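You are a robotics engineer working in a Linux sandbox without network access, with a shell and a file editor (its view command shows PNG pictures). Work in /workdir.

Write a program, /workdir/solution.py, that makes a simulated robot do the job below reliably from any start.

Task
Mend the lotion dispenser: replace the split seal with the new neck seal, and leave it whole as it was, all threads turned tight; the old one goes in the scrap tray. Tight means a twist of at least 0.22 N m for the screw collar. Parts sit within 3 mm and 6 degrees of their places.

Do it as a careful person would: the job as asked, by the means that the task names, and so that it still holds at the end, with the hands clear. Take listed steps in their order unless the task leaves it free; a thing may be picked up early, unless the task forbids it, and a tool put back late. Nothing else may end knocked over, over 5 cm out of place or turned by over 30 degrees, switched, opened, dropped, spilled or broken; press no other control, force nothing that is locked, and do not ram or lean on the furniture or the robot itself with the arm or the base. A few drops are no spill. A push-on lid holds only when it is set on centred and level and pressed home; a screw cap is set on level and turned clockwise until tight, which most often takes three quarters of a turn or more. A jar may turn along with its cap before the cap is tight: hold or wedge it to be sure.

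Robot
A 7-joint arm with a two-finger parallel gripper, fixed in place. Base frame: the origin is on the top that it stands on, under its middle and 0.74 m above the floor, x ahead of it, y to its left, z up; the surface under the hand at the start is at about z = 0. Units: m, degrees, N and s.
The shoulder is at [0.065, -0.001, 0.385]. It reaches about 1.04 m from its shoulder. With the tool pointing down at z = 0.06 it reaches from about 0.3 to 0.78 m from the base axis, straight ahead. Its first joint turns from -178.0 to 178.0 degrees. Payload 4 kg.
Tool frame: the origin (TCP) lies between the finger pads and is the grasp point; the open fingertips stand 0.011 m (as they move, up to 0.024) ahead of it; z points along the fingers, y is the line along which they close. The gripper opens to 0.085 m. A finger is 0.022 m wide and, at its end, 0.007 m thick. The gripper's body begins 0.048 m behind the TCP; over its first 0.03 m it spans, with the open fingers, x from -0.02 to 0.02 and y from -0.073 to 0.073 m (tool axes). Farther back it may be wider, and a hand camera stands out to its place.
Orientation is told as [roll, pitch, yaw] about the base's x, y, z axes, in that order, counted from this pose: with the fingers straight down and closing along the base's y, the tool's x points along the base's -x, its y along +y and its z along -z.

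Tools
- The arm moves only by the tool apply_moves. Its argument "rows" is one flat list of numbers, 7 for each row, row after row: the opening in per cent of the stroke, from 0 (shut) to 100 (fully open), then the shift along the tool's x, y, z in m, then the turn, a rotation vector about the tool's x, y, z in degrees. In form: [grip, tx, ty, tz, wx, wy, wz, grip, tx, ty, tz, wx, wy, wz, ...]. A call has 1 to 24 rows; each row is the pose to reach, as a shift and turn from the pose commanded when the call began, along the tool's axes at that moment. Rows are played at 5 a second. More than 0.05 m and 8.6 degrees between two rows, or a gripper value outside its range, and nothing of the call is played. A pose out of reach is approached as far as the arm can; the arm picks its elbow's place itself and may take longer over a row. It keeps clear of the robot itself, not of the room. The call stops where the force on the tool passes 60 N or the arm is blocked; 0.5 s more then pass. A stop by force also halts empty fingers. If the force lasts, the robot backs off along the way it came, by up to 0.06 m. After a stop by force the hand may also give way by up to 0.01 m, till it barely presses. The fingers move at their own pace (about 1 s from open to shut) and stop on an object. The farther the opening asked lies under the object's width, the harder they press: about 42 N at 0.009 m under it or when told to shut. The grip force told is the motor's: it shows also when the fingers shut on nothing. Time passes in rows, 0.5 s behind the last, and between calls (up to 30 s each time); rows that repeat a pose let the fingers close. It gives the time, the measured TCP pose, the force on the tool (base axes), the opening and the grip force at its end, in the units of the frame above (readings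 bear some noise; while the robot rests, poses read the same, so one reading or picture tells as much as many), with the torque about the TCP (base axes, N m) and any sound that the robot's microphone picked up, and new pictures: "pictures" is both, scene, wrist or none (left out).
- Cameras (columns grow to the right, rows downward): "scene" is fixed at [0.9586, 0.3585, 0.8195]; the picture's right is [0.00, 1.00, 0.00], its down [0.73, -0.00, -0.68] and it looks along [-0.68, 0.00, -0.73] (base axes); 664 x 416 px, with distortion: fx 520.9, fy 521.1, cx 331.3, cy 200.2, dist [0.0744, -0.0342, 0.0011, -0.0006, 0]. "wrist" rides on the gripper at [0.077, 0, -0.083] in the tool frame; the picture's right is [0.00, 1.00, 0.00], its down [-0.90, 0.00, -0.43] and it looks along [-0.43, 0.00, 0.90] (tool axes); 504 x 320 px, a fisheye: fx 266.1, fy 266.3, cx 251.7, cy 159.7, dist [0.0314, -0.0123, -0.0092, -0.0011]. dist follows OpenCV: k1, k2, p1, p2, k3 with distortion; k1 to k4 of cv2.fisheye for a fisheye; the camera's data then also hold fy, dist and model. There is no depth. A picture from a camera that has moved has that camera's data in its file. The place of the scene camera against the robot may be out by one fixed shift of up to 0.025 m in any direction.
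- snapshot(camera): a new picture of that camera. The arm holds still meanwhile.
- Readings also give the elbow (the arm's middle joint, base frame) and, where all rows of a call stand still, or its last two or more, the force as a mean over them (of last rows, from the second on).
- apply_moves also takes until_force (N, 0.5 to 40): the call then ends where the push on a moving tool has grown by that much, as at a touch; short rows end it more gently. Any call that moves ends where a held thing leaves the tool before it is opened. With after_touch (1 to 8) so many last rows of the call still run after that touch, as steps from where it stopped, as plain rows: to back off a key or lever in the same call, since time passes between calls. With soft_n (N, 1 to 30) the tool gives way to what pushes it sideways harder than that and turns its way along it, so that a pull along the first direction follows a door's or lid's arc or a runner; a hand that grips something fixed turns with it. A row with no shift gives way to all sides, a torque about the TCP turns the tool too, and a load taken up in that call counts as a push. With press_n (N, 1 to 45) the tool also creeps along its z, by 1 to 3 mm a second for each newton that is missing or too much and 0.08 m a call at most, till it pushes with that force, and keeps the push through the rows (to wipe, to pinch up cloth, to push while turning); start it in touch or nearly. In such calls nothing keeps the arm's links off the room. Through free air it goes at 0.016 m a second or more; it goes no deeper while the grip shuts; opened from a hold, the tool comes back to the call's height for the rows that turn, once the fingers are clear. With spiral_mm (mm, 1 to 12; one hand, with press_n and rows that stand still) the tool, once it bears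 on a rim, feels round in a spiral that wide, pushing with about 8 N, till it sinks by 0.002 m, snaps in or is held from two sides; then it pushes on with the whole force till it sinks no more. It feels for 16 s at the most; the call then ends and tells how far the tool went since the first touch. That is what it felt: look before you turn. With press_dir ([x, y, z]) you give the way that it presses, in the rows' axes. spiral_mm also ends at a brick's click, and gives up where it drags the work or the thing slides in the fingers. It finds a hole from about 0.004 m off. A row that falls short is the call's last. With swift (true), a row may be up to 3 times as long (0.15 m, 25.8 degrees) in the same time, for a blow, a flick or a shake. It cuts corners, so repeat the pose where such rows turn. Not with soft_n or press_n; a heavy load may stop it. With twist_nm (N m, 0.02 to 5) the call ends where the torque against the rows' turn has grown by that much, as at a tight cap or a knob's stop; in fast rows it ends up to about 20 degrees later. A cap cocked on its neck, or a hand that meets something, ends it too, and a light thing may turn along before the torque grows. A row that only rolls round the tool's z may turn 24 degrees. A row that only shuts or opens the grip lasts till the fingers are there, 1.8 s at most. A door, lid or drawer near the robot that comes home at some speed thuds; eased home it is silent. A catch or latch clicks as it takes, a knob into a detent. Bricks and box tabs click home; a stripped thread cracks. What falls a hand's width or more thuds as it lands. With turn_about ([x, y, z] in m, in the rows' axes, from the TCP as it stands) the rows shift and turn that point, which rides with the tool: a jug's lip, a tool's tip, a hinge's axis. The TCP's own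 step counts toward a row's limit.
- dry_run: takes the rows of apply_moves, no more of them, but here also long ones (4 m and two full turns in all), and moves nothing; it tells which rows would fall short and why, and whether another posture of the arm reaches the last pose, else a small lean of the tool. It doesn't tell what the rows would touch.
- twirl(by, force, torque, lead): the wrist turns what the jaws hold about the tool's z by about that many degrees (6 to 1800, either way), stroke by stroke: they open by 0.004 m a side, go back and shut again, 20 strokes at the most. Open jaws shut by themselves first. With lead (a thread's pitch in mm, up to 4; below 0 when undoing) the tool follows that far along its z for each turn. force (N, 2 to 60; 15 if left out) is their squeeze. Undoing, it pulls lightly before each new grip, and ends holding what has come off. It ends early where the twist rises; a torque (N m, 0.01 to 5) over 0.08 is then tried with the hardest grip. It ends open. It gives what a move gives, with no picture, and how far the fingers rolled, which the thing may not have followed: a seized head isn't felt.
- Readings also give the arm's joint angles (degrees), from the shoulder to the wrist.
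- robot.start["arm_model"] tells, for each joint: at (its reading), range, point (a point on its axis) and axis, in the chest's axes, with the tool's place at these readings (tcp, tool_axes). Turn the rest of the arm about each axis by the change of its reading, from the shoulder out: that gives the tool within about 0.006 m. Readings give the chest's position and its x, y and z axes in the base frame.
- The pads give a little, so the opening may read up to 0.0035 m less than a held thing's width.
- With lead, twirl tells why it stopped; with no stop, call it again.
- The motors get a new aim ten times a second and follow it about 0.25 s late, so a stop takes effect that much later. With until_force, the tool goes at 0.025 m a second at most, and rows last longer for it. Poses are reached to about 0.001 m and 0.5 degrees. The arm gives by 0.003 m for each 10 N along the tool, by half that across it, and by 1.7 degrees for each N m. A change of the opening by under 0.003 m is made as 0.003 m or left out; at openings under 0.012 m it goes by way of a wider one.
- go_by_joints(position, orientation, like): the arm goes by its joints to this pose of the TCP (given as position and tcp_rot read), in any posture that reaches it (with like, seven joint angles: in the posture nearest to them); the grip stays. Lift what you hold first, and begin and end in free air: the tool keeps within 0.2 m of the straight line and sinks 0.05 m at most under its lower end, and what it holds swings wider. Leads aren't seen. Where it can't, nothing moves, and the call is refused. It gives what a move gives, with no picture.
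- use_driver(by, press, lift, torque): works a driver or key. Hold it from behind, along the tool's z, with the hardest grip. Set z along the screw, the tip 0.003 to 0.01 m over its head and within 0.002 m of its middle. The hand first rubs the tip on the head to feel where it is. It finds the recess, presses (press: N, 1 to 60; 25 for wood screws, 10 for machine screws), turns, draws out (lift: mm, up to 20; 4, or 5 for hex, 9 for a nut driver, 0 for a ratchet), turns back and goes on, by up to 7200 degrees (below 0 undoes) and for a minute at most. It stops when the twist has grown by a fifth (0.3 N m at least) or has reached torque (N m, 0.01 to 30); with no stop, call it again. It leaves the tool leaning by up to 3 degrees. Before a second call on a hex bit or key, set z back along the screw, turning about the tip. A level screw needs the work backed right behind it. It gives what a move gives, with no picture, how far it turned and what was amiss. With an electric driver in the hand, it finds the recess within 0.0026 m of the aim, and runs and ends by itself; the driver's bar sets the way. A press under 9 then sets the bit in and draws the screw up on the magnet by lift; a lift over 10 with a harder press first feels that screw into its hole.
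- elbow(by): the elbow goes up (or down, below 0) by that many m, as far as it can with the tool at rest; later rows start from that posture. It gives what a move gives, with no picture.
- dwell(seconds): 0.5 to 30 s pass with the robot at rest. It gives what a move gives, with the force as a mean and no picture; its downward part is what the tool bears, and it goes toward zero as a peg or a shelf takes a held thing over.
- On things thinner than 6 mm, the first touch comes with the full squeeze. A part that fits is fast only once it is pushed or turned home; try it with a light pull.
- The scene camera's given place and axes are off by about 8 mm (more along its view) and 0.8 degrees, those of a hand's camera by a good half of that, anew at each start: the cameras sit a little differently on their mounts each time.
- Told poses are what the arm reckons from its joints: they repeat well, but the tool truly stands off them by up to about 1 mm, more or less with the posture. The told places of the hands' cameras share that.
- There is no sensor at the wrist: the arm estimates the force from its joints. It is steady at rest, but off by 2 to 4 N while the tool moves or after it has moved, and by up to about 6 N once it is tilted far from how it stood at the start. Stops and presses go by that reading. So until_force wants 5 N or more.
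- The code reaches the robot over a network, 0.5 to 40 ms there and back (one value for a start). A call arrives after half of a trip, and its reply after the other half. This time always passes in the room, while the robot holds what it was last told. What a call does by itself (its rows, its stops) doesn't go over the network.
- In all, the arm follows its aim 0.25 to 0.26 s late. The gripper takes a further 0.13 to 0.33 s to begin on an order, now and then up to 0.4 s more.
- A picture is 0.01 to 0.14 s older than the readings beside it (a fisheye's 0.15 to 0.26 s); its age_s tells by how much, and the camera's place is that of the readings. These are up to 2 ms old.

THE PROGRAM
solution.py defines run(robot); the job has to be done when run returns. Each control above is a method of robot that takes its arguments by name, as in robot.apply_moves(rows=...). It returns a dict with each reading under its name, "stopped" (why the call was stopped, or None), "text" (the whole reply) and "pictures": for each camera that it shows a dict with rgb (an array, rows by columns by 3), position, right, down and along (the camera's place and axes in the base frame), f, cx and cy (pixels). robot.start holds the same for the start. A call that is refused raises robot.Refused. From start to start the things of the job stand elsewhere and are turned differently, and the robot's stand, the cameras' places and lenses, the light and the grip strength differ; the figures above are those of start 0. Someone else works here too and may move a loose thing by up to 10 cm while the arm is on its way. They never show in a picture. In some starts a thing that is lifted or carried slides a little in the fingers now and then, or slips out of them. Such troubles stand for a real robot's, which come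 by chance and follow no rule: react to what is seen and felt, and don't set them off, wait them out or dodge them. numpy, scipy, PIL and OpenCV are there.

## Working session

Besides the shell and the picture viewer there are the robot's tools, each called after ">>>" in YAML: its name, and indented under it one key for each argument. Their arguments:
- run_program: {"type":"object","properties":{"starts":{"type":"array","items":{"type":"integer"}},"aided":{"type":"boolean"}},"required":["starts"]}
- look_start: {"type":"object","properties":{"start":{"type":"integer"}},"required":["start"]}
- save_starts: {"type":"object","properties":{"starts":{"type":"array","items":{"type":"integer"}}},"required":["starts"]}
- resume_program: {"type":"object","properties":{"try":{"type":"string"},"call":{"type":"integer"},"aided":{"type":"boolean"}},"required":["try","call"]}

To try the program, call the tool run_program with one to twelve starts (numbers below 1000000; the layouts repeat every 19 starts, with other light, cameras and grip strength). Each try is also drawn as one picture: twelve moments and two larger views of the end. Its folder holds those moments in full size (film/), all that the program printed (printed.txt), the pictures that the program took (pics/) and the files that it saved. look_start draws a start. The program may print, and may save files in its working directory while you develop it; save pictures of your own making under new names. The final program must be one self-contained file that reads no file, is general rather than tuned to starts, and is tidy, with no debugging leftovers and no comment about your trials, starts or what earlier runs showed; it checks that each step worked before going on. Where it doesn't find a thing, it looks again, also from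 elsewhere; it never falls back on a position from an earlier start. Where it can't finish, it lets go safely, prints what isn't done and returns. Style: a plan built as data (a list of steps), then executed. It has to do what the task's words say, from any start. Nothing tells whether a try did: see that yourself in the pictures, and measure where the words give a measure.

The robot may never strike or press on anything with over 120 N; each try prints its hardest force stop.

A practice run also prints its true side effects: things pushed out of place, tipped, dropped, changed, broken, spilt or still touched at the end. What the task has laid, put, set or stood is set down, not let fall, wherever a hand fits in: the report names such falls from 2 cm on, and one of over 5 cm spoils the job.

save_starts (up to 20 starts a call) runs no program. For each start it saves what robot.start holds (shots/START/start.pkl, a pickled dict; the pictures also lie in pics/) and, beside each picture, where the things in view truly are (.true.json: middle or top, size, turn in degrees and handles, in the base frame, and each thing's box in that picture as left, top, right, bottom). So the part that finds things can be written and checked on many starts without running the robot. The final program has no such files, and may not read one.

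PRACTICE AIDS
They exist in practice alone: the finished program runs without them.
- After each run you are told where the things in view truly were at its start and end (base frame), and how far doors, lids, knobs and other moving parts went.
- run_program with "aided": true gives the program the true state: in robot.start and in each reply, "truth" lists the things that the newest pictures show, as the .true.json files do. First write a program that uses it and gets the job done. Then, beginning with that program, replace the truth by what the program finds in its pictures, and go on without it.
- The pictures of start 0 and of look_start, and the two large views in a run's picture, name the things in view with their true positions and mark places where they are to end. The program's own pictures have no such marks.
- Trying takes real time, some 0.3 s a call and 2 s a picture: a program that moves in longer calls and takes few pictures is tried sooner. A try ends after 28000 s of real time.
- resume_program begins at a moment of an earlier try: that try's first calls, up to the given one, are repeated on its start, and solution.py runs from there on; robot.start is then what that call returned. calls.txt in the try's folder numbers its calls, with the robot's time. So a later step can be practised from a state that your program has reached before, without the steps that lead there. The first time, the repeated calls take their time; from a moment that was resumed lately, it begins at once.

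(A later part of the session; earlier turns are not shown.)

>>> run_program:
  starts: [200,203,204,205,206,207,208,209,210,211]
  aided: true

```text
start 200: the program ran to its end; ended at 1295 s after 764 calls; force stops 0; side effects: none; picture: runs/030_start200/film.png
truly, at the start (base frame, m): neck seal middle [0.532, -0.077, 0.008], turned -34.0 degrees; lotion pump middle [0.45, 0.11, 0.12], turned 0.0 degrees; screw collar middle [0.45, 0.11, 0.135], turned 0.0 degrees; pump head middle [0.47, 0.11, 0.189], turned 0.0 degrees; scrap top [0.729, 0.106, 0.004], turned 23.0 degrees; bulk lotion bottle middle [0.45, 0.11, 0.069], turned 0.0 degrees; dispenser leaflet middle [0.673, 0.324, 0.133], turned -2.0 degrees
truly, at the end (base frame, m): lotion pump middle [0.45, 0.11, 0.119], turned -141.0 degrees; screw collar middle [0.451, 0.109, 0.135], turned 126.0 degrees; pump head middle [0.47, 0.11, 0.189], turned -1.0 degrees; split seal middle [0.729, 0.106, 0.012], turned -49.0 degrees; scrap top [0.729, 0.106, 0.004], turned 23.0 degrees; bulk lotion bottle middle [0.451, 0.109, 0.069], turned -1.0 degrees; dispenser leaflet middle [0.673, 0.324, 0.133], turned -2.0 degrees; scrap tray middle [0.729, 0.106, 0.011], turned 23.0 degrees
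  head: injected drop
  pump: injected drop
  new seal: injected drop
  pump: injected drop
  head: injected drop
The dispenser is mended.

start 203: the program ran to its end; ended at 3642 s after 1899 calls; force stops 0; side effects: none; picture: runs/030_start203/film.png
truly, at the start (base frame, m): neck seal middle [0.504, -0.105, 0.008], turned 111.0 degrees; lotion pump middle [0.45, 0.01, 0.12], turned 0.0 degrees; screw collar middle [0.45, 0.01, 0.135], turned 0.0 degrees; pump head middle [0.47, 0.01, 0.189], turned 0.0 degrees; scrap top [0.606, 0.025, 0.004], turned 77.0 degrees; bulk lotion bottle middle [0.45, 0.01, 0.069], turned 0.0 degrees; scrap tray middle [0.606, 0.025, 0.011], turned 77.0 degrees
truly, at the end (base frame, m): neck seal middle [0.504, -0.105, 0.008], turned 111.0 degrees; lotion pump middle [0.188, -0.008, 0.017], turned -47.0 degrees; screw collar middle [0.536, -0.219, 0.014], turned 147.0 degrees; pump head middle [0.412, -0.158, 0.011], turned -24.0 degrees; split seal middle [0.45, 0.01, 0.135], turned 0.0 degrees; scrap top [0.606, 0.025, 0.004], turned 77.0 degrees; bulk lotion bottle middle [0.45, 0.01, 0.069], turned 0.0 degrees
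  collar: it has slipped out of the fingers
  pump: injected drop
  pump: the pump cannot be made out
  pump: the pump cannot be made out
  pump: the pump cannot be made out
  pump: the pump cannot be made out
  pump: the pump cannot be made out
  pump: the pump cannot be made out
  pump: the pump cannot be made out
  pump: the pump cannot be made out
  pump: the pump cannot be made out
  pump: the pump cannot be made out
  pump: the pump cannot be made out
Stopped: the pump did not get to the stand. Not done: lift the pump into its stand; put the split seal in the scrap tray; look at the open neck; fit the new seal; put the pump back; set the collar on; turn the collar tight; press the head on.

start 204: the program ran to its end; ended at 919 s after 541 calls; force stops 0; side effects: none; picture: runs/030_start204/film.png
truly, at the start (base frame, m): neck seal middle [0.574, -0.028, 0.008], turned -119.0 degrees; lotion pump middle [0.45, 0.06, 0.12], turned 0.0 degrees; screw collar middle [0.45, 0.06, 0.135], turned 0.0 degrees; pump head middle [0.47, 0.06, 0.189], turned 0.0 degrees; scrap top [0.683, 0.094, 0.004], turned 163.0 degrees; bulk lotion bottle middle [0.45, 0.06, 0.069], turned 0.0 degrees
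truly, at the end (base frame, m): lotion pump middle [0.45, 0.059, 0.119], turned -83.0 degrees; screw collar middle [0.451, 0.059, 0.135], turned 98.0 degrees; pump head middle [0.47, 0.058, 0.189], turned -1.0 degrees; split seal middle [0.684, 0.095, 0.012], turned 31.0 degrees; scrap top [0.683, 0.094, 0.004], turned 163.0 degrees; bulk lotion bottle middle [0.451, 0.059, 0.069], turned 0.0 degrees; scrap tray middle [0.683, 0.094, 0.011], turned 163.0 degrees
  pump: injected drop
  new seal: injected drop
  pump: injected drop
  collar: injected drop
The dispenser is mended.

start 205: the program ran to its end; ended at 792 s after 448 calls; force stops 0; side effects: none; picture: runs/030_start205/film.png
truly, at the start (base frame, m): neck seal middle [0.625, -0.01, 0.008], turned -2.0 degrees; lotion pump middle [0.45, 0.01, 0.12], turned 0.0 degrees; screw collar middle [0.45, 0.01, 0.135], turned 0.0 degrees; pump head middle [0.47, 0.01, 0.189], turned 0.0 degrees; scrap top [0.652, -0.134, 0.004], turned 18.0 degrees; bulk lotion bottle middle [0.45, 0.01, 0.069], turned 0.0 degrees; scrap tray middle [0.652, -0.134, 0.011], turned 18.0 degrees
truly, at the end (base frame, m): neck seal middle [0.625, -0.01, 0.008], turned -2.0 degrees; lotion pump middle [0.351, 0.036, 0.017], turned 163.0 degrees; screw collar middle [0.35, -0.185, 0.014], turned 146.0 degrees; pump head middle [0.47, -0.158, 0.011], turned -21.0 degrees; split seal middle [0.449, 0.011, 0.135], turned 0.0 degrees; scrap top [0.652, -0.134, 0.004], turned 18.0 degrees; bulk lotion bottle middle [0.45, 0.01, 0.069], turned 0.0 degrees
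  head: injected drop
  pump: injected drop
  pump: the hand cannot get at the pump
  pump: the hand cannot get at the pump
  pump: the hand cannot get at the pump
  pump: the hand cannot get at the pump
  pump: the hand cannot get at the pump
  pump: the hand cannot get at the pump
  pump: the hand cannot get at the pump
  pump: the hand cannot get at the pump
  pump: the hand cannot get at the pump
  pump: the hand cannot get at the pump
  pump: the hand cannot get at the pump
Stopped: the pump did not get to the stand. Not done: lift the pump into its stand; put the split seal in the scrap tray; look at the open neck; fit the new seal; put the pump back; set the collar on; turn the collar tight; press the head on.

start 206: the program ran to its end; ended at 848 s after 482 calls; force stops 0; side effects: lp pump on the floor; picture: runs/030_start206/film.png
truly, at the start (base frame, m): neck seal middle [0.548, 0.047, 0.008], turned -24.0 degrees; lotion pump middle [0.4, 0.11, 0.12], turned 0.0 degrees; screw collar middle [0.4, 0.11, 0.135], turned 0.0 degrees; pump head middle [0.42, 0.11, 0.189], turned 0.0 degrees; scrap top [0.591, -0.074, 0.004], turned 63.0 degrees; bulk lotion bottle middle [0.4, 0.11, 0.069], turned 0.0 degrees; dispenser leaflet middle [0.599, 0.34, 0.133], turned 7.0 degrees
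truly, at the end (base frame, m): neck seal middle [0.548, 0.047, 0.008], turned -24.0 degrees; screw collar middle [0.62, 0.145, 0.014], turned 178.0 degrees; pump head middle [0.42, -0.056, 0.011], turned -9.0 degrees; split seal middle [0.4, 0.11, 0.135], turned 0.0 degrees; scrap top [0.591, -0.074, 0.004], turned 63.0 degrees; bulk lotion bottle middle [0.4, 0.11, 0.069], turned 0.0 degrees; dispenser leaflet middle [0.622, 0.448, 0.133], turned -1.0 degrees; scrap tray middle [0.591, -0.074, 0.011], turned 63.0 degrees
  pump: injected drop
  pump: stopped in row 5: the arm was blocked (hand on something outside); the commanded pose is now the measured one
oject(spots[:, None]))[:, 0] > 0.5)]
                                      ~~~~~~^^^^^^^^^^^^^^^^^^^^^^^^^^^^^^^^^^^^^^
  File "solution.py", line 329, in sample
    return cv2.remap(image, pixels[..., 0], pixels[..., 1], cv2.INTER_LINEAR, borderMode=cv2.BORDER_REPLICATE)
           ~~~~~~~~~^^^^^^^^^^^^^^^^^^^^^^^^^^^^^^^^^^^^^^^^^^^^^^^^^^^^^^^^^^^^^^^^^^^^^^^^^^^^^^^^^^^^^^^^^^
cv2.error: OpenCV(4.12.0) /io/opencv/modules/imgproc/src/imgwarp.cpp:1713: error: (-215:Assertion failed) dst.cols < SHRT_MAX && dst.rows < SHRT_MAX && src.cols < SHRT_MAX && src.rows < SHRT_MAX in function 'remap'

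start 207: the program ran to its end; ended at 252 s after 136 calls; force stops 0; side effects: none; picture: runs/030_start207/film.png
truly, at the start (base frame, m): neck seal middle [0.36, 0.509, 0.008], turned -130.0 degrees; lotion pump middle [0.311, 0.396, 0.12], turned 45.0 degrees; screw collar middle [0.311, 0.396, 0.135], turned 45.0 degrees; pump head middle [0.325, 0.41, 0.189], turned 45.0 degrees; scrap top [0.498, 0.552, 0.004], turned -41.0 degrees
truly, at the end (base frame, m): neck seal middle [0.36, 0.509, 0.008], turned -130.0 degrees; lotion pump middle [0.31, 0.396, 0.12], turned 45.0 degrees; screw collar middle [0.194, 0.729, 0.017], turned 27.0 degrees; pump head middle [0.445, 0.277, 0.011], turned 35.0 degrees; split seal middle [0.311, 0.396, 0.135], turned 45.0 degrees; scrap top [0.498, 0.552, 0.004], turned -41.0 degrees; bulk lotion bottle middle [0.311, 0.396, 0.069], turned 45.0 degrees
  collar: injected drop
Stopped: the collar is not to be seen. Not done: unscrew the collar; lift the pump into its stand; put the split seal in the scrap tray; look at the open neck; fit the new seal; put the pump back; set the collar on; turn the collar tight; press the head on.

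start 208: the program ran to its end; ended at 913 s after 555 calls; force stops 0; side effects: none; picture: runs/030_start208/film.png
truly, at the start (base frame, m): neck seal middle [0.689, 0.256, 0.008], turned 52.0 degrees; lotion pump middle [0.55, 0.21, 0.12], turned 0.0 degrees; screw collar middle [0.55, 0.21, 0.135], turned 0.0 degrees; pump head middle [0.57, 0.21, 0.189], turned 0.0 degrees; scrap top [0.759, 0.129, 0.004], turned 56.0 degrees; bulk lotion bottle middle [0.55, 0.21, 0.069], turned 0.0 degrees
truly, at the end (base frame, m): lotion pump middle [0.551, 0.21, 0.119], turned -1.0 degrees; screw collar middle [0.55, 0.21, 0.135], turned 116.0 degrees; pump head middle [0.571, 0.21, 0.189], turned -2.0 degrees; split seal middle [0.761, 0.129, 0.012], turned -174.0 degrees; scrap top [0.76, 0.129, 0.004], turned 55.0 degrees; bulk lotion bottle middle [0.55, 0.21, 0.069], turned -1.0 degrees; scrap tray middle [0.76, 0.129, 0.011], turned 55.0 degrees; dispenser leaflet middle [0.864, 0.421, 0.133], turned -5.0 degrees
  head: injected drop
  old seal: injected drop
  collar: injected drop
The dispenser is mended.

start 209: the simulator could not run this start; take another

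start 210: the program ran to its end; ended at 1092 s after 664 calls; force stops 0; side effects: none; picture: runs/030_start210/film.png
truly, at the start (base frame, m): neck seal middle [0.588, 0.044, 0.008], turned 134.0 degrees; lotion pump middle [0.5, 0.16, 0.12], turned 0.0 degrees; screw collar middle [0.5, 0.16, 0.135], turned 0.0 degrees; pump head middle [0.52, 0.16, 0.189], turned 0.0 degrees; scrap top [0.749, 0.117, 0.004], turned 9.0 degrees; bulk lotion bottle middle [0.5, 0.16, 0.069], turned 0.0 degrees
truly, at the end (base frame, m): neck seal middle [0.588, 0.044, 0.008], turned 134.0 degrees; lotion pump middle [0.339, 0.161, 0.079], turned 10.0 degrees; screw collar middle [0.438, 0.324, 0.014], turned -159.0 degrees; pump head middle [0.494, -0.005, 0.011], turned 0.0 degrees; split seal middle [0.756, 0.117, 0.012], turned 15.0 degrees; scrap top [0.752, 0.116, 0.004], turned 9.0 degrees; scrap tray middle [0.752, 0.116, 0.011], turned 9.0 degrees; bulk lotion bottle middle [0.5, 0.16, 0.069], turned 0.0 degrees; dispenser leaflet middle [0.729, 0.42, 0.133], turned 13.0 degrees
  old seal: injected drop
  old seal: the old seal does not sit level in its place
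  old seal: the old seal does not sit level in its place
  old seal: the old seal does not sit level in its place
  old seal: the old seal does not sit level in its place
  old seal: the old seal does not sit level in its place
  old seal: the old seal does not sit level in its place
  old seal: the old seal does not sit level in its place
  old seal: the old seal does not sit level in its place
  old seal: the old seal does not sit level in its place
  old seal: the fingers met something on the way in
  old seal: the old seal does not sit level in its place
Stopped: the old seal did not get to the tray. Not done: put the split seal in the scrap tray; look at the open neck; fit the new seal; put the pump back; set the collar on; turn the collar tight; press the head on.

start 211: the program ran to its end; ended at 1480 s after 875 calls; force stops 0; side effects: none; picture: runs/030_start211/film.png
truly, at the start (base frame, m): neck seal middle [0.523, 0.449, 0.008], turned 7.0 degrees; lotion pump middle [0.382, 0.396, 0.12], turned 45.0 degrees; screw collar middle [0.382, 0.396, 0.135], turned 45.0 degrees; pump head middle [0.396, 0.41, 0.189], turned 45.0 degrees; scrap top [0.534, 0.631, 0.004], turned 34.0 degrees; bulk lotion bottle middle [0.382, 0.396, 0.069], turned 45.0 degrees
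truly, at the end (base frame, m): lotion pump middle [0.382, 0.396, 0.119], turned -147.0 degrees; screw collar middle [0.382, 0.396, 0.135], turned 123.0 degrees; pump head middle [0.396, 0.41, 0.189], turned 44.0 degrees; split seal middle [0.534, 0.63, 0.012], turned 49.0 degrees; scrap top [0.534, 0.63, 0.004], turned 34.0 degrees; bulk lotion bottle middle [0.382, 0.396, 0.069], turned 44.0 degrees; dispenser leaflet middle [0.305, 0.739, 0.133], turned 41.0 degrees; scrap tray middle [0.534, 0.63, 0.011], turned 34.0 degrees
  collar: injected drop
  pump: injected drop
  new seal: injected drop
  collar: injected drop
  collar: the collar does not go down into its place
  collar: the collar does not go down into its place
  collar: it has slipped out of the fingers
  collar: the collar does not go down into its place
  collar: the collar does not go down into its place
  collar: it has slipped out of the fingers
  head: injected drop
The dispenser is mended.
```

```bash
cd /workdir; ls; cat build.sh; wc -l src/*.py; cat src/a_vis.py
```

```text
build.sh
cam.py
colstat.py
dv.py
e1.py
e10.py
e11.py
e12.py
e13.py
e14.py
e15.py
e16.py
e17.py
e18.py
e19.py
e2.py
e3.py
e4.py
e5.py
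e6.py
e7.py
e8.py
e9.py
lg.sh
mont.py
next.py
pics
runs
shots
solution.py
src
src_v1
src_v2
start0
t1.py
v
x1.py
x10.py
x11.py
x12.py
x2.py
x3.py
x4.py
x5.py
x6.py
x7.py
x8.py
x9.py
xlib.py
#!/bin/bash
cd /workdir; cat src/[a-e]_*.py > solution.py; for x in "$@"; do cat src/$x.py >> solution.py; done; python3 -c "import ast;ast.parse(open('solution.py').read())"; wc -l solution.py
  570 src/a_vis.py
  131 src/b_room.py
  214 src/c_arm.py
  140 src/c_grip.py
  601 src/d_job.py
   25 src/y_drop.py
   33 src/y_exp.py
   29 src/y_inject.py
   18 src/y_touch.py
   75 src/z_dev.py
 1836 total
from collections import namedtuple
from contextlib import suppress
from functools import lru_cache
from operator import itemgetter

import cv2
import numpy as np
from scipy.spatial import ConvexHull, cKDTree
from scipy.spatial.transform import Rotation

MM = 0.001
X, Y, UP = np.eye(3)
first = itemgetter(0)


# ---------------------------------------------------------------- geometry

def turn(vector):
    """Rotation matrix of a rotation vector in degrees."""
    return Rotation.from_rotvec(np.array(vector, float), degrees=True).as_matrix()


def turn_of(matrix):
    return Rotation.from_matrix(matrix).as_rotvec(degrees=True)


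def unit(v):
    return v / np.maximum(np.linalg.norm(v, axis=-1, keepdims=True), 1e-12)


def cross(a, b):
    return np.array([a[1] * b[2] - a[2] * b[1], a[2] * b[0] - a[0] * b[2], a[0] * b[1] - a[1] * b[0]])


def wrap(angle):
    return (angle + 180) % 360 - 180


def heading(v):
    return np.degrees(np.arctan2(v[1], v[0]))


def angle_between(a, b):
    return np.degrees(np.arctan2(np.linalg.norm(cross(a, b)), np.dot(a, b)))


def swing(a, b):
    """The least rotation that takes direction a to direction b."""
    axis = cross(a, b)
    if np.linalg.norm(axis) < 1e-9:
        axis = cross(a, X if abs(a[0]) < 0.9 else Y)
    return turn(unit(axis) * angle_between(a, b))


def spin(r, z, phi):
    """Points at radius r and height z, turned by phi (radians) about the z axis."""
    r, z, phi = np.broadcast_arrays(r, z, phi)
    return np.c_[r * np.cos(phi), r * np.sin(phi), z]


class Pose:
    """A rigid placement: rotation R, then shift p."""

    def __init__(self, p=(0, 0, 0), R=np.eye(3)):
        self.p, self.R = np.array(p, float), np.array(R, float)

    def __mul__(self, other):
        return Pose(self.apply(other.p), self.R @ other.R)

    def inverse(self):
        return Pose(-self.p @ self.R, self.R.T)

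    def apply(self, points):
        return points @ self.R.T + self.p

    def local(self, points):
        return (points - self.p) @ self.R

    def shifted(self, by):
        return Pose(self.p + by, self.R)

    def turned(self, R, about):
        return Pose(about + R @ (self.p - about), R @ self.R)

    def turn_to(self, other):
        return np.linalg.norm(turn_of(self.R.T @ other.R))

    @property
    def axis(self):
        return self.R[:, 2]

    @property
    def tilt(self):
        return angle_between(self.axis, UP)

    @property
    def yaw(self):
        return heading(self.R[:, 0])


def upright(p, z=None, yaw=0.0):
    return Pose([p[0], p[1], p[2] if z is None else z], turn(UP * yaw))


# ---------------------------------------------------------------- shapes of the things

class Lathe:
    """A solid of revolution, or one spread out into a rounded block.
    The outline is (radius, height) in mm, counter-clockwise."""
    CELL = 0.25 * MM

    def __init__(self, outline, colour, place=Pose(), spread=(0, 0), rims=True):
        self.outline, self.spread = np.array(outline, float) * MM, np.array(spread, float) * MM
        self.colour, self.place, self.rims = colour, place, rims
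        side = np.roll(self.outline, -1, 0) - self.outline
        self.normals = unit(np.c_[side[:, 1], -side[:, 0]])
        self.low = self.outline[:, 1].min() - 2 * MM
        cells = (self.outline - [0, self.low]) / self.CELL
        mask = np.zeros((int(cells[:, 1].max()) + 8, int(cells[:, 0].max()) + 8), np.uint8)
        cv2.fillPoly(mask, [np.round(cells).astype(np.int32)], 1)
        self.mask = cv2.erode(mask, np.ones((5, 5), np.uint8)) > 0

    def contains(self, points):
        q = self.place.local(points)
        flat = np.maximum(abs(q[..., :2]) - self.spread, 0)
        column, row = np.hypot(flat[..., 0], flat[..., 1]) / self.CELL, (q[..., 2] - self.low) / self.CELL
        return self.mask[np.clip(row + 0.5, 0, self.mask.shape[0] - 1).astype(int),
                         np.clip(column + 0.5, 0, self.mask.shape[1] - 1).astype(int)]

    def around(self, r, z, gap):
        """Points on the rim (r, z), and the direction in which each faces."""
        a, b = self.spread
        knots = np.cumsum([0] + [2 * b, np.pi * r / 2, 2 * a, np.pi * r / 2] * 2)
        s = np.linspace(0, knots[-1], max(8, int(knots[-1] / gap)), endpoint=False)
        phi = np.interp(s, knots, np.array([0, 0, 1, 1, 2, 2, 3, 3, 4]) * np.pi / 2)
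        x = np.interp(s, knots, [a, a, a, -a, -a, -a, -a, a, a])
        y = np.interp(s, knots, [-b, b, b, b, b, -b, -b, -b, -b])
        return spin(r, z, phi) + np.c_[x, y, 0 * s], phi

    def edges(self, eye, gap):
        """Edge points facing an eye: place, tangent, outward normal, and whether it is outline."""
        eye = self.place.local(eye)
        found = [np.zeros((0, 10))]
        for i, (r, z) in enumerate(self.outline):
            before, after = self.normals[i - 1], self.normals[i]
            if r > 0 and self.rims:
                at, phi = self.around(r, z, gap)
                a, b = (np.sum(spin(*n, phi) * (eye - at), 1) > 0 for n in (before, after))
                convex = before[0] * after[1] > before[1] * after[0]
                keep = (a != b) & convex | a & b & (before @ after < 0.7)
                found.append(np.c_[at, spin(1, 0, phi + np.pi / 2), spin(*(before + after), phi), a != b][keep])
            r2, z2 = self.outline[(i + 1) % len(self.outline)]
            if after[0] > 0.2 and not self.spread.any():
                cos = (after[0] * r - after[1] * (eye[2] - z)) / (after[0] * np.hypot(*eye[:2]) + 1e-12)
                count = int(np.hypot(r2 - r, z2 - z) / gap + 0.5)
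                if abs(cos) < 1 and count:
                    s = np.tile((np.arange(count) + 0.5) / count, 2)
                    phi = np.arctan2(eye[1], eye[0]) + np.arccos(cos) * np.repeat([1, -1], count)
                    found.append(np.c_[spin(r + s * (r2 - r), z + s * (z2 - z), phi),
                                       unit(spin(r2 - r, z2 - z, phi)), spin(*after, phi), s > 0])
        e = np.vstack(found)
        return self.place.apply(e[:, :3]), e[:, 3:6] @ self.place.R.T, e[:, 6:9] @ self.place.R.T, e[:, 9] > 0

    def skin(self, gap):
        """Points all over the surface."""
        rims = [np.linspace(a, b, int(np.linalg.norm(b - a) / gap) + 1, endpoint=False)
                for a, b in zip(self.outline, np.roll(self.outline, -1, 0))]
        (a, b), top = self.spread, self.outline[self.outline[:, 0] == 0, 1].max(initial=0)
        lid = np.mgrid[-a:a:gap, -b:b:gap, 0:1].reshape(3, -1).T + top * UP
        return self.place.apply(np.vstack([self.around(r, z, gap)[0] for r, z in np.vstack(rims)] + [lid]))


def rod(a, b, radius, colour, rims=True):
    """A round bar between two points given in mm."""
    a, b = np.array(a, float), np.array(b, float)
    length = np.linalg.norm(b - a)
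    place = Pose(a * MM, swing(UP, unit(b - a)))
    return Lathe([(0, 0), (radius, 0), (radius, length), (0, length)], colour, place, rims=rims)


SEAL = [(14.1, 0), (18, 0), (18, 6), (22.8, 6), (22.8, 15.6), (14.1, 15.6)]
SQUEEZED_SEAL = [(12.4, 0), (16, 0), (16, 6), (20.1, 6), (20.1, 15.6), (12.4, 15.6)]
SHAPES = {
    'head': [Lathe([(0, 12), (5, 12), (5, 0), (12.9, 0), (12.9, 19.8), (12.3, 21.7), (0, 21.7)], 'green'),
             rod((10, 0, 16.5), (43.2, 0, 16.3), 3.9, 'green', rims=False),
             rod((43.2, 0, 16.3), (50.8, 0, 10.3), 3.9, 'green')],
    'collar': [Lathe([(25, 0), (27.6, 0), (28.3, 28), (11.8, 28), (11.8, 26), (25, 26)], 'green')],
    'pump': [Lathe([(0, -95), (4, -95), (4, -49), (13, -37), (13, 0), (22, 0), (22, 3), (10.7, 3), (10.7, 26.8),
                    (5, 26.8), (5, 33.5), (7.6, 33.5), (7.6, 35.5), (5, 35.5), (5, 47), (0, 47)], 'white')],
    'old seal': [Lathe(SEAL, 'black')],
    'new seal': [Lathe(SEAL, 'red')],
    'squeezed old seal': [Lathe(SQUEEZED_SEAL, 'black', spread=(2.6, 0))],
    'squeezed new seal': [Lathe(SQUEEZED_SEAL, 'red', spread=(2.6, 0))],
    'stand': [Lathe([(0, 0), (34.5, 0), (34.5, 4), (20, 4), (20, 102), (14, 102), (14, 4), (0, 4)], 'blue')],
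    'neck': [Lathe([(19, 110), (23, 110), (23, 133), (19, 133)], 'cream')],
    'bottle': [Lathe([(0, 5), (20, 5), (20, 95), (18.5, 103), (14, 109), (8, 113.5), (0, 115)], 'cream', spread=(45, 35))],
    'nest': [Lathe([(1, 0), (12, 0), (12, 20), (1, 20)], 'blue', spread=(67, 57))],
    'tray': [Lathe([(0, 0), (9, 0), (12, 22), (9.5, 22), (7, 4), (0, 4)], 'yellow', spread=(43, 33))],
}
SKINS = {name: np.vstack([piece.skin(0.004) for piece in shape]) for name, shape in SHAPES.items()}

# The directions of each part that may point up when it rests on a level top.
RESTS = {
    'head': [UP, (-0.15, 1, -0.1), (-0.15, -1, -0.1), -UP],
    'collar': [UP, X, -UP],
    'pump': [(1, 0, 0.19)],
    'old seal': [UP, X, -UP],
    'new seal': [UP, X, -UP],
}


def resting(name, up, spot, yaw=0.0):
    """The pose of a part that rests with its middle over a spot and the given direction up."""
    R = turn(UP * yaw) @ swing(unit(np.array(up, float)), UP)
    skin = SKINS[name] @ R.T
    return Pose(spot - np.r_[skin.mean(0)[:2], skin[:, 2].min()], R)


def at_rest(name, pose, floor):
    """A measured pose, set exactly level and on the floor where it is nearly so."""
    level = pose.turned(swing(pose.axis, UP * np.sign(pose.axis[2])), middle(name, pose))
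    above = level.apply(SKINS[name])[:, 2].min() - floor
    return level.shifted(-above * UP) if level.turn_to(pose) < 4 and abs(above) < 0.0015 else pose


def middle(name, pose):
    return pose.apply(SKINS[name].mean(0))


# ---------------------------------------------------------------- pictures

def ramp(x, low, high):
    return np.clip((x - low) / (high - low), 0, 1)


class Camera:
    """What is learnt of one camera: how it sits on its mount, and how it shows the grey table."""

    def __init__(self):
        self.mount, self.grey = Pose(), None


class View:
    """One picture, with where the hand was when it was taken."""

    def __init__(self, picture, camera, hand=None, opening=0.085):
        self.camera, self.hand, self.opening = camera, hand, opening
        self.fisheye, self.dist = picture['model'] == 'fisheye', np.array(picture['dist'], float)
        self.focal, self.centre = np.array([picture['f'], picture['fy']]), np.array([picture['cx'], picture['cy']])
        axes = np.column_stack([picture['right'], picture['down'], picture['along']])
        self.told = Pose(picture['position'], Rotation.from_matrix(axes).as_matrix())
        rgb = np.asarray(picture['rgb']).astype(np.float32)
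        self.size = np.array(rgb.shape[1::-1])
        self.tone = np.sqrt(cv2.GaussianBlur(rgb, (0, 0), 0.6) + 10)
        log = np.log(cv2.GaussianBlur(rgb, (0, 0), 0.9) + 6)
        self.light = log.mean(2)
        self.chroma = log[..., [0, 2]] - log[..., [1]]
        self.maps = {}

    @property
    def eye(self):
        return self.told * self.camera.mount

    def learn_grey(self):
        self.camera.grey = np.median(self.chroma[self.light > np.median(self.light)], axis=0)

    def colour(self, name):
        """How much each pixel looks like that colour, from 0 to 1."""
        if name not in self.maps:
            a, b = np.moveaxis(self.chroma - self.camera.grey, 2, 0)
            light = self.light - np.percentile(self.light, 75)
            self.maps[name] = np.float32({
                'green': lambda: ramp(-a - 1.5 * np.maximum(b, 0) - 0.3 * np.minimum(b, 0), 0.1, 0.3) * ramp(-a, 0.05, 0.15),
                'red': lambda: ramp(a + 0.4 * np.minimum(b, 0), 0.2, 0.45),
                'yellow': lambda: ramp(-b, 0.42, 0.62) * ramp(a, 0, 0.08) * ramp(-a - 0.5 * b, -0.1, 0.05),
                'blue': lambda: ramp(b - a, 0.1, 0.2) * ramp(b, 0, 0.06) * ramp(-light, 0.1, 0.3),
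                'black': lambda: ramp(-light, 0.6, 0.95) * ramp(-np.hypot(a, b), -0.4, -0.25),
                'cream': lambda: ramp(-b, 0.04, 0.1) * ramp(b, -0.4, -0.3) * ramp(a, -0.12, -0.05) * ramp(light, -0.5, -0.25),
                'white': lambda: ramp(cv2.morphologyEx(self.light, cv2.MORPH_TOPHAT, disc(16)), 0.08, 0.2)
                * ramp(light, -0.05, 0.12) * ramp(-np.hypot(a, b), -0.14, -0.08),
            }[name]())
        return self.maps[name]

    def project(self, points, eye=None):
        x, y, z = np.moveaxis((eye or self.eye).local(points), -1, 0)
        k = self.dist
        if self.fisheye:
            r = np.maximum(np.hypot(x, y), 1e-12)
            angle = np.arctan2(r, z)
            scale = angle * np.polyval(np.r_[k[::-1], 1], np.minimum(angle, 1.3) ** 2) / r
            flat = x * scale, y * scale
        else:
            x, y = x / np.maximum(z, 1e-3), y / np.maximum(z, 1e-3)
            r2 = np.minimum(x * x + y * y, 1.0)
            scale = 1 + r2 * (k[0] + r2 * (k[1] + r2 * k[4]))
            flat = (x * scale + 2 * k[2] * x * y + k[3] * (r2 + 2 * x * x),
                    y * scale + 2 * k[3] * x * y + k[2] * (r2 + 2 * y * y))
        return self.centre + self.focal * np.stack(flat, -1)

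    def on_level(self, pixels, z):
        """Where the rays through these pixels meet the level z."""
        matrix = np.array([[self.focal[0], 0, self.centre[0]], [0, self.focal[1], self.centre[1]], [0, 0, 1]])
        undistort = cv2.fisheye.undistortPoints if self.fisheye else cv2.undistortPoints
        flat = undistort(np.array(pixels, float).reshape(-1, 1, 2), matrix, self.dist).reshape(-1, 2)
        ray = np.c_[flat, np.ones(len(flat))] @ self.eye.R.T
        return self.eye.p + ray * ((z - self.eye.p[2]) / np.minimum(ray[:, 2], -1e-3))[:, None]

    def shows(self, pixels, margin=3):
        return np.all((pixels > margin) & (pixels < self.size - 1 - margin), axis=-1)

    def sees(self, points):
        """Whether far points are in the picture and not behind the fingers."""
        shown = self.shows(self.project(points), 8)
        if self.hand is None:
            return shown
        ray = self.eye.p + unit(points - self.eye.p)[:, None] * np.linspace(0.07, 0.15, 12)[:, None]
        return shown & ~self.in_fingers(ray).any(1)

    def in_fingers(self, points):
        x, y, z = np.moveaxis(self.hand.local(points), -1, 0)
        tip, half = fingertip(self.opening), self.opening / 2
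        pad = (abs(x) < 0.0125) & (abs(y) > half - 0.001) & (abs(y) < half + 0.010) & (z < tip + 0.001)
        link = (abs(x) < 0.015) & (abs(y) > half + 0.002) & (abs(y) < half + 0.02 + 0.9 * (tip - 0.02 - z)) & (z < tip - 0.016)
        return pad | link | (abs(x) < 0.021) & (abs(y) < 0.075) & (z < tip - 0.043) & ((abs(y) > half - 0.004) | (z < -0.046))


def sample(image, pixels):
    pixels = np.float32(pixels)
    return cv2.remap(image, pixels[..., 0], pixels[..., 1], cv2.INTER_LINEAR, borderMode=cv2.BORDER_REPLICATE)


def fingertip(opening):
    """How far the fingertips stand ahead of the TCP at this opening."""
    return np.sqrt(0.0575 ** 2 - (0.037 - (0.085 - opening) / 2) ** 2) - 0.033


# ---------------------------------------------------------------- fitting shapes to pictures

class Body:
    """A thing at a pose. slack: how far it may be off, in mm along and degrees about the given axes."""

    def __init__(self, name, pose, slack=(0,) * 6, axes=np.eye(3), pivot=(0, 0, 0)):
        self.name, self.shape, self.start, self.axes = name, SHAPES[name], pose, axes
        self.slack, self.offset, self.pivot = np.array(slack, float), np.zeros(6), pose.apply(np.array(pivot, float))

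    def at(self, offset):
        return self.start.turned(turn(self.axes @ offset[3:]), self.pivot).shifted(self.axes @ offset[:3] * MM)

    @property
    def pose(self):
        return self.at(self.offset)

    def contains(self, points):
        local = self.pose.local(points)
        return np.any([piece.contains(local) for piece in self.shape], axis=0)


RAY_STEPS = np.r_[np.arange(1, 12, 1.0), np.arange(12, 40, 2.0), np.arange(40, 170, 5.0)][:, None] * MM


class Trace:
    """The edges that a body should show in a view."""

    def __init__(self, view, body, others=(), spacing=3.0):
        pose, eye = body.pose, view.eye.p
        gap = spacing * np.linalg.norm(pose.p - eye) / view.focal[0]
        at, along, out, outline = (np.concatenate(e) for e in zip(*(s.edges(pose.local(eye), gap) for s in body.shape)))
        world = pose.apply(at)
        pixels = view.project(world)
        toward = eye - world
        ray = world[:, None] + unit(toward)[:, None] * np.minimum(RAY_STEPS, np.linalg.norm(toward, axis=1)[:, None, None])
        own = ~body.contains(ray).any(1) & (world[:, 2] > -2 * MM)
        seen = own & view.shows(pixels)
        for other in others:
            if other is not body:
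                seen &= ~other.contains(ray).any(1)
        if view.hand is not None:
            seen &= ~view.in_fingers(ray).any(1)
        self.share = seen.sum() / max(own.sum(), 1)
        self.at, self.pixels, world = at[seen], pixels[seen], world[seen]
        tangent = unit(view.project(world + along[seen] @ pose.R.T * 1e-4) - self.pixels)
        normal = np.c_[tangent[:, 1], -tangent[:, 0]]
        outward = out[seen] @ pose.R.T * 1e-4
        self.normal = normal * np.sign(np.sum(normal * (view.project(world + outward) - self.pixels), 1) + 1e-12)[:, None]
        self.outline = outline[seen]
        self.view, self.body = view, body

    def across(self, image, offsets):
        return sample(image, self.pixels[:, None] + self.normal[:, None] * np.asarray(offsets, float)[:, None])

    def contrast(self, offsets):
        """Edge strength along each normal."""
        step = self.across(self.view.tone, offsets + 0.6) - self.across(self.view.tone, offsets - 0.6)
        return np.sqrt(np.mean(step ** 2, axis=2))

    def coloured(self, offsets):
        """Whether the body's colour lies just inside each place on its outline."""
        colour = self.body.shape[0].colour
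        if colour in ('white', 'cream'):
            return np.ones((len(self.at), len(offsets)))
        return np.where(self.outline[:, None], self.across(self.view.colour(colour), offsets - 2), 1)

    def score(self):
        """The share of the outline that the picture bears out."""
        if self.outline.sum() < 8:
            return 0.0
        if self.body.name == 'tray':
            inside, outside = self.across(self.view.colour('yellow'), [-2.5, 2.5])[self.outline].T
            return float(np.mean(inside * (1 - outside)))
        strength = self.contrast(np.arange(-3, 3.1, 0.5))
        near = strength[:, 4:9].max(1)
        sharp = ramp(near, 0.1, 0.25) * ramp(near / (strength.max(1) + 1e-6), 0.6, 0.95)
        return float(np.mean((sharp * self.coloured(np.array([-0.5, 0.5])).max(1))[self.outline]))

    def pull(self, reach):
        """For each point, how far along its normal the picture's edge lies, and how sure that is."""
        offsets = np.linspace(-1, 1, 41) * (2.5 * reach + 1)
        strength = self.contrast(offsets)
        crest = (strength[:, 1:-1] >= strength[:, :-2]) & (strength[:, 1:-1] > strength[:, 2:])
        a, b, c = strength[:, :-2], strength[:, 1:-1], strength[:, 2:]
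        place = offsets[1:-1] + (offsets[1] - offsets[0]) * 0.5 * (a - c) / np.minimum(a - 2 * b + c, -1e-9) * crest
        weight = crest * b ** 2 / (b ** 2 + 0.3 ** 2) * np.sqrt(b) * np.exp(-0.5 * (place / reach) ** 2)
        weight *= 0.1 + 0.9 * self.coloured(offsets[1:-1])
        total = weight.sum(1) + 1e-9
        mean = (weight * place).sum(1) / total
        spread = (weight * (place - mean[:, None]) ** 2).sum(1) / total
        return mean, total / (total + 0.25) / (spread + 0.3 + 0.15 * reach ** 2)


def fit(bodies, views, reaches=(3, 2, 1.5, 1, 0.8, 0.8), calibrate=False):
    """Moves the bodies, within their slack, till their edges lie on those in the views."""
    movers = [b for b in bodies if b.slack.any()]
    camera = views[0].camera
    slack = np.concatenate([b.slack for b in movers] + [np.array([6, 6, 6, 1, 1, 1]) * calibrate])
    free, mount = slack > 0, np.r_[camera.mount.p / MM, turn_of(camera.mount.R)]
    nudges = np.eye(6) * 0.05
    for reach in reaches:
        state = np.concatenate([b.offset for b in movers] + [mount])
        normal = np.diag(1 / np.maximum(slack, 1e-6) ** 2)
        right = -normal @ state
        for view in views:
            for i, body in enumerate(movers):
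                trace = Trace(view, body, bodies)
                if len(trace.at) < 5:
                    continue
                miss, weight = trace.pull(reach)
                slope = np.zeros((len(miss), len(slack)))
                for k in np.flatnonzero(body.slack):
                    moved = view.project(body.at(body.offset + nudges[k]).apply(trace.at))
                    slope[:, 6 * i + k] = np.sum((moved - trace.pixels) * trace.normal, 1) / 0.05
                for k in range(6 * calibrate):
                    m = mount + nudges[k]
                    moved = view.project(body.pose.apply(trace.at), view.told * Pose(m[:3] * MM, turn(m[3:])))
                    slope[:, k - 6] = np.sum((moved - trace.pixels) * trace.normal, 1) / 0.05
                normal += slope.T @ (slope * weight[:, None]) / 4
                right += slope.T @ (weight * miss) / 4
        state[free] += np.linalg.solve(normal[np.ix_(free, free)], right[free])
        for i, body in enumerate(movers):
            body.offset = state[6 * i:6 * i + 6]
        if calibrate:
            mount = state[-6:]
            camera.mount = Pose(mount[:3] * MM, turn(mount[3:]))


def match(body, views, others=()):
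    """How well a body is borne out, over the views that show enough of it."""
    traces = [Trace(view, body, others) for view in views]
    traces = [t for t in traces if t.share > 0.25]
    return np.average([t.score() for t in traces], weights=[t.share for t in traces]) if traces else 0.0


def best_fit(guesses, views, others=(), reaches=(4, 3, 2, 1.5, 1, 0.8, 0.8)):
    """Fits each guess and gives the best of them with its score."""
    for body in guesses:
        fit([body, *others], views, reaches)
    return max(((body, match(body, views, others)) for body in guesses), key=lambda pair: pair[1])


def ring(radius, z, count=8):
    return spin(radius * MM, z * MM, np.arange(count) * 2 * np.pi / count)


# Colours that an upright thing shows (weight above 0) or does not show (below 0) around its axis.
PROBES = {
    'dispenser': [('green', 1, ring(18, 138)), ('green', 1, ring(6, 189)), ('green', -1, ring(48, 120)),
                  ('green', -1, ring(30, 215)), ('blue', 2, ring(78, 12, 16))],
    'stand': [('blue', 1, ring(27, 4)), ('blue', 1, ring(10, 45)), ('blue', 1, ring(17, 100)),
              ('blue', -1, ring(48, 0)), ('blue', -1, ring(33, 102))],
    'tray': [('yellow', 1, ring(38, 15, 12)), ('yellow', 1, ring(18, 4)), ('yellow', -2, ring(78, 10, 16))],
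    'new seal': [('red', 2, ring(18, 14, 12)), ('red', -1, ring(3, 8)), ('red', -2, ring(33, 8, 12))],
}


def probe(name, views, places):
    """Ranks places on the table by how much they look like a thing in the views that show them."""
    total, count = 0, 0
    for view in views:
        shown = view.sees(places + PROBES[name][0][2].mean(0))
        count += shown
        for colour, weight, points in PROBES[name]:
            total += weight * shown * sample(view.colour(colour), view.project(places[:, None] + points)).mean(1)
    return total / np.maximum(count, 1) * (1 - 0.15 / np.maximum(count, 1))


def candidates(name, views, least):
    """Likely places of an upright thing, the likeliest first."""
    colour, _, points = PROBES[name][0]
    places = [np.zeros((0, 3))]
    for view in views:
        pixels = np.argwhere(view.colour(colour) > 0.5)[:, ::-1]
        if len(pixels):
            places.append(view.on_level(pixels, points[0, 2]) * [1, 1, 0])
    places = np.unique(np.round(np.vstack(places) / 0.004), axis=0)
    near = np.mgrid[-4:5:4, -4:5:4, 0:1].reshape(3, -1).T
    places = np.unique((places[:, None] + near).reshape(-1, 3), axis=0) * 0.004
    places = places[(np.linalg.norm(places, axis=1) < 1.0) & (np.linalg.norm(places, axis=1) > 0.15)]
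    if not len(places):
        return []
    scores = np.concatenate([probe(name, views, part) for part in np.array_split(places, len(places) // 8000 + 1)])
    found = []
    while len(found) < 4 and scores.max() > least:
        found.append(places[scores.argmax()])
        scores[np.linalg.norm(places - found[-1], axis=1) < 0.05] = -np.inf
    return found


def silhouette(view, skin):
    """The pixels that a thing with these surface points covers, and a margin."""
    mask = np.zeros(view.size[::-1], np.uint8)
    pixels = view.project(skin)
    pixels = np.round(pixels[view.shows(pixels, 0)]).astype(int)
    mask[pixels[:, 1], pixels[:, 0]] = 1
    reach = 0.003 * view.focal[0] / np.linalg.norm(skin - view.eye.p, axis=1).min()
    return cv2.dilate(mask, disc(int(reach) + 1)) > 0


def disc(radius):
    return cv2.getStructuringElement(cv2.MORPH_ELLIPSE, (2 * radius + 1,) * 2)


def likely_poses(name, chart, cells):
    """Lays a part's footprints over a chart of its colour. For each place that looks like the part,
    gives the poses that it may have there."""
    size, ways, scores = np.linalg.norm(cells[1, 0] - cells[0, 0]), [], []
    for up in RESTS[name]:
        for yaw in range(0, 360, 360 if name != 'head' and abs(up[2]) == 1 else 10):
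            marks = np.zeros((81, 81), np.uint8)
            skin = resting(name, up, np.zeros(3), yaw).apply(SKINS[name])
            marks[tuple(np.round(skin[:, :2] / size).astype(int).T + 40)] = 1
            inside = cv2.morphologyEx(marks, cv2.MORPH_CLOSE, np.ones((2, 2), np.uint8))
            covered, spilt = (cv2.filter2D(chart, -1, np.float32(kernel), borderType=cv2.BORDER_CONSTANT)
                              for kernel in (inside, cv2.dilate(inside, disc(5)) - inside))
            ways.append((up, yaw))
            scores.append(np.float16(covered / (inside.sum() + spilt)).ravel())
    scores, spots, groups = np.array(scores), cells.reshape(-1, 3), []
    top = scores.max(0)
    while len(groups) < 4 and top.max() > 0.2:
        near = np.flatnonzero(np.linalg.norm(spots - spots[top.argmax()], axis=1) < 0.05)
        local, poses = scores[:, near], []
        for way in np.argsort(-local.max(1)):
            pose = resting(name, ways[way][0], spots[near[local[way].argmax()]], ways[way][1])
            if local[way].max() > 0.7 * top.max() and all(unlike(name, pose, other) for other in poses):
                poses.append(pose)
        groups.append(poses[:6])
        top[near] = 0
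    return groups


def unlike(name, a, b):
    return angle_between(a.axis, b.axis) > 45 or name == 'head' and angle_between(a.R[:, 0], b.R[:, 0]) > 45
```

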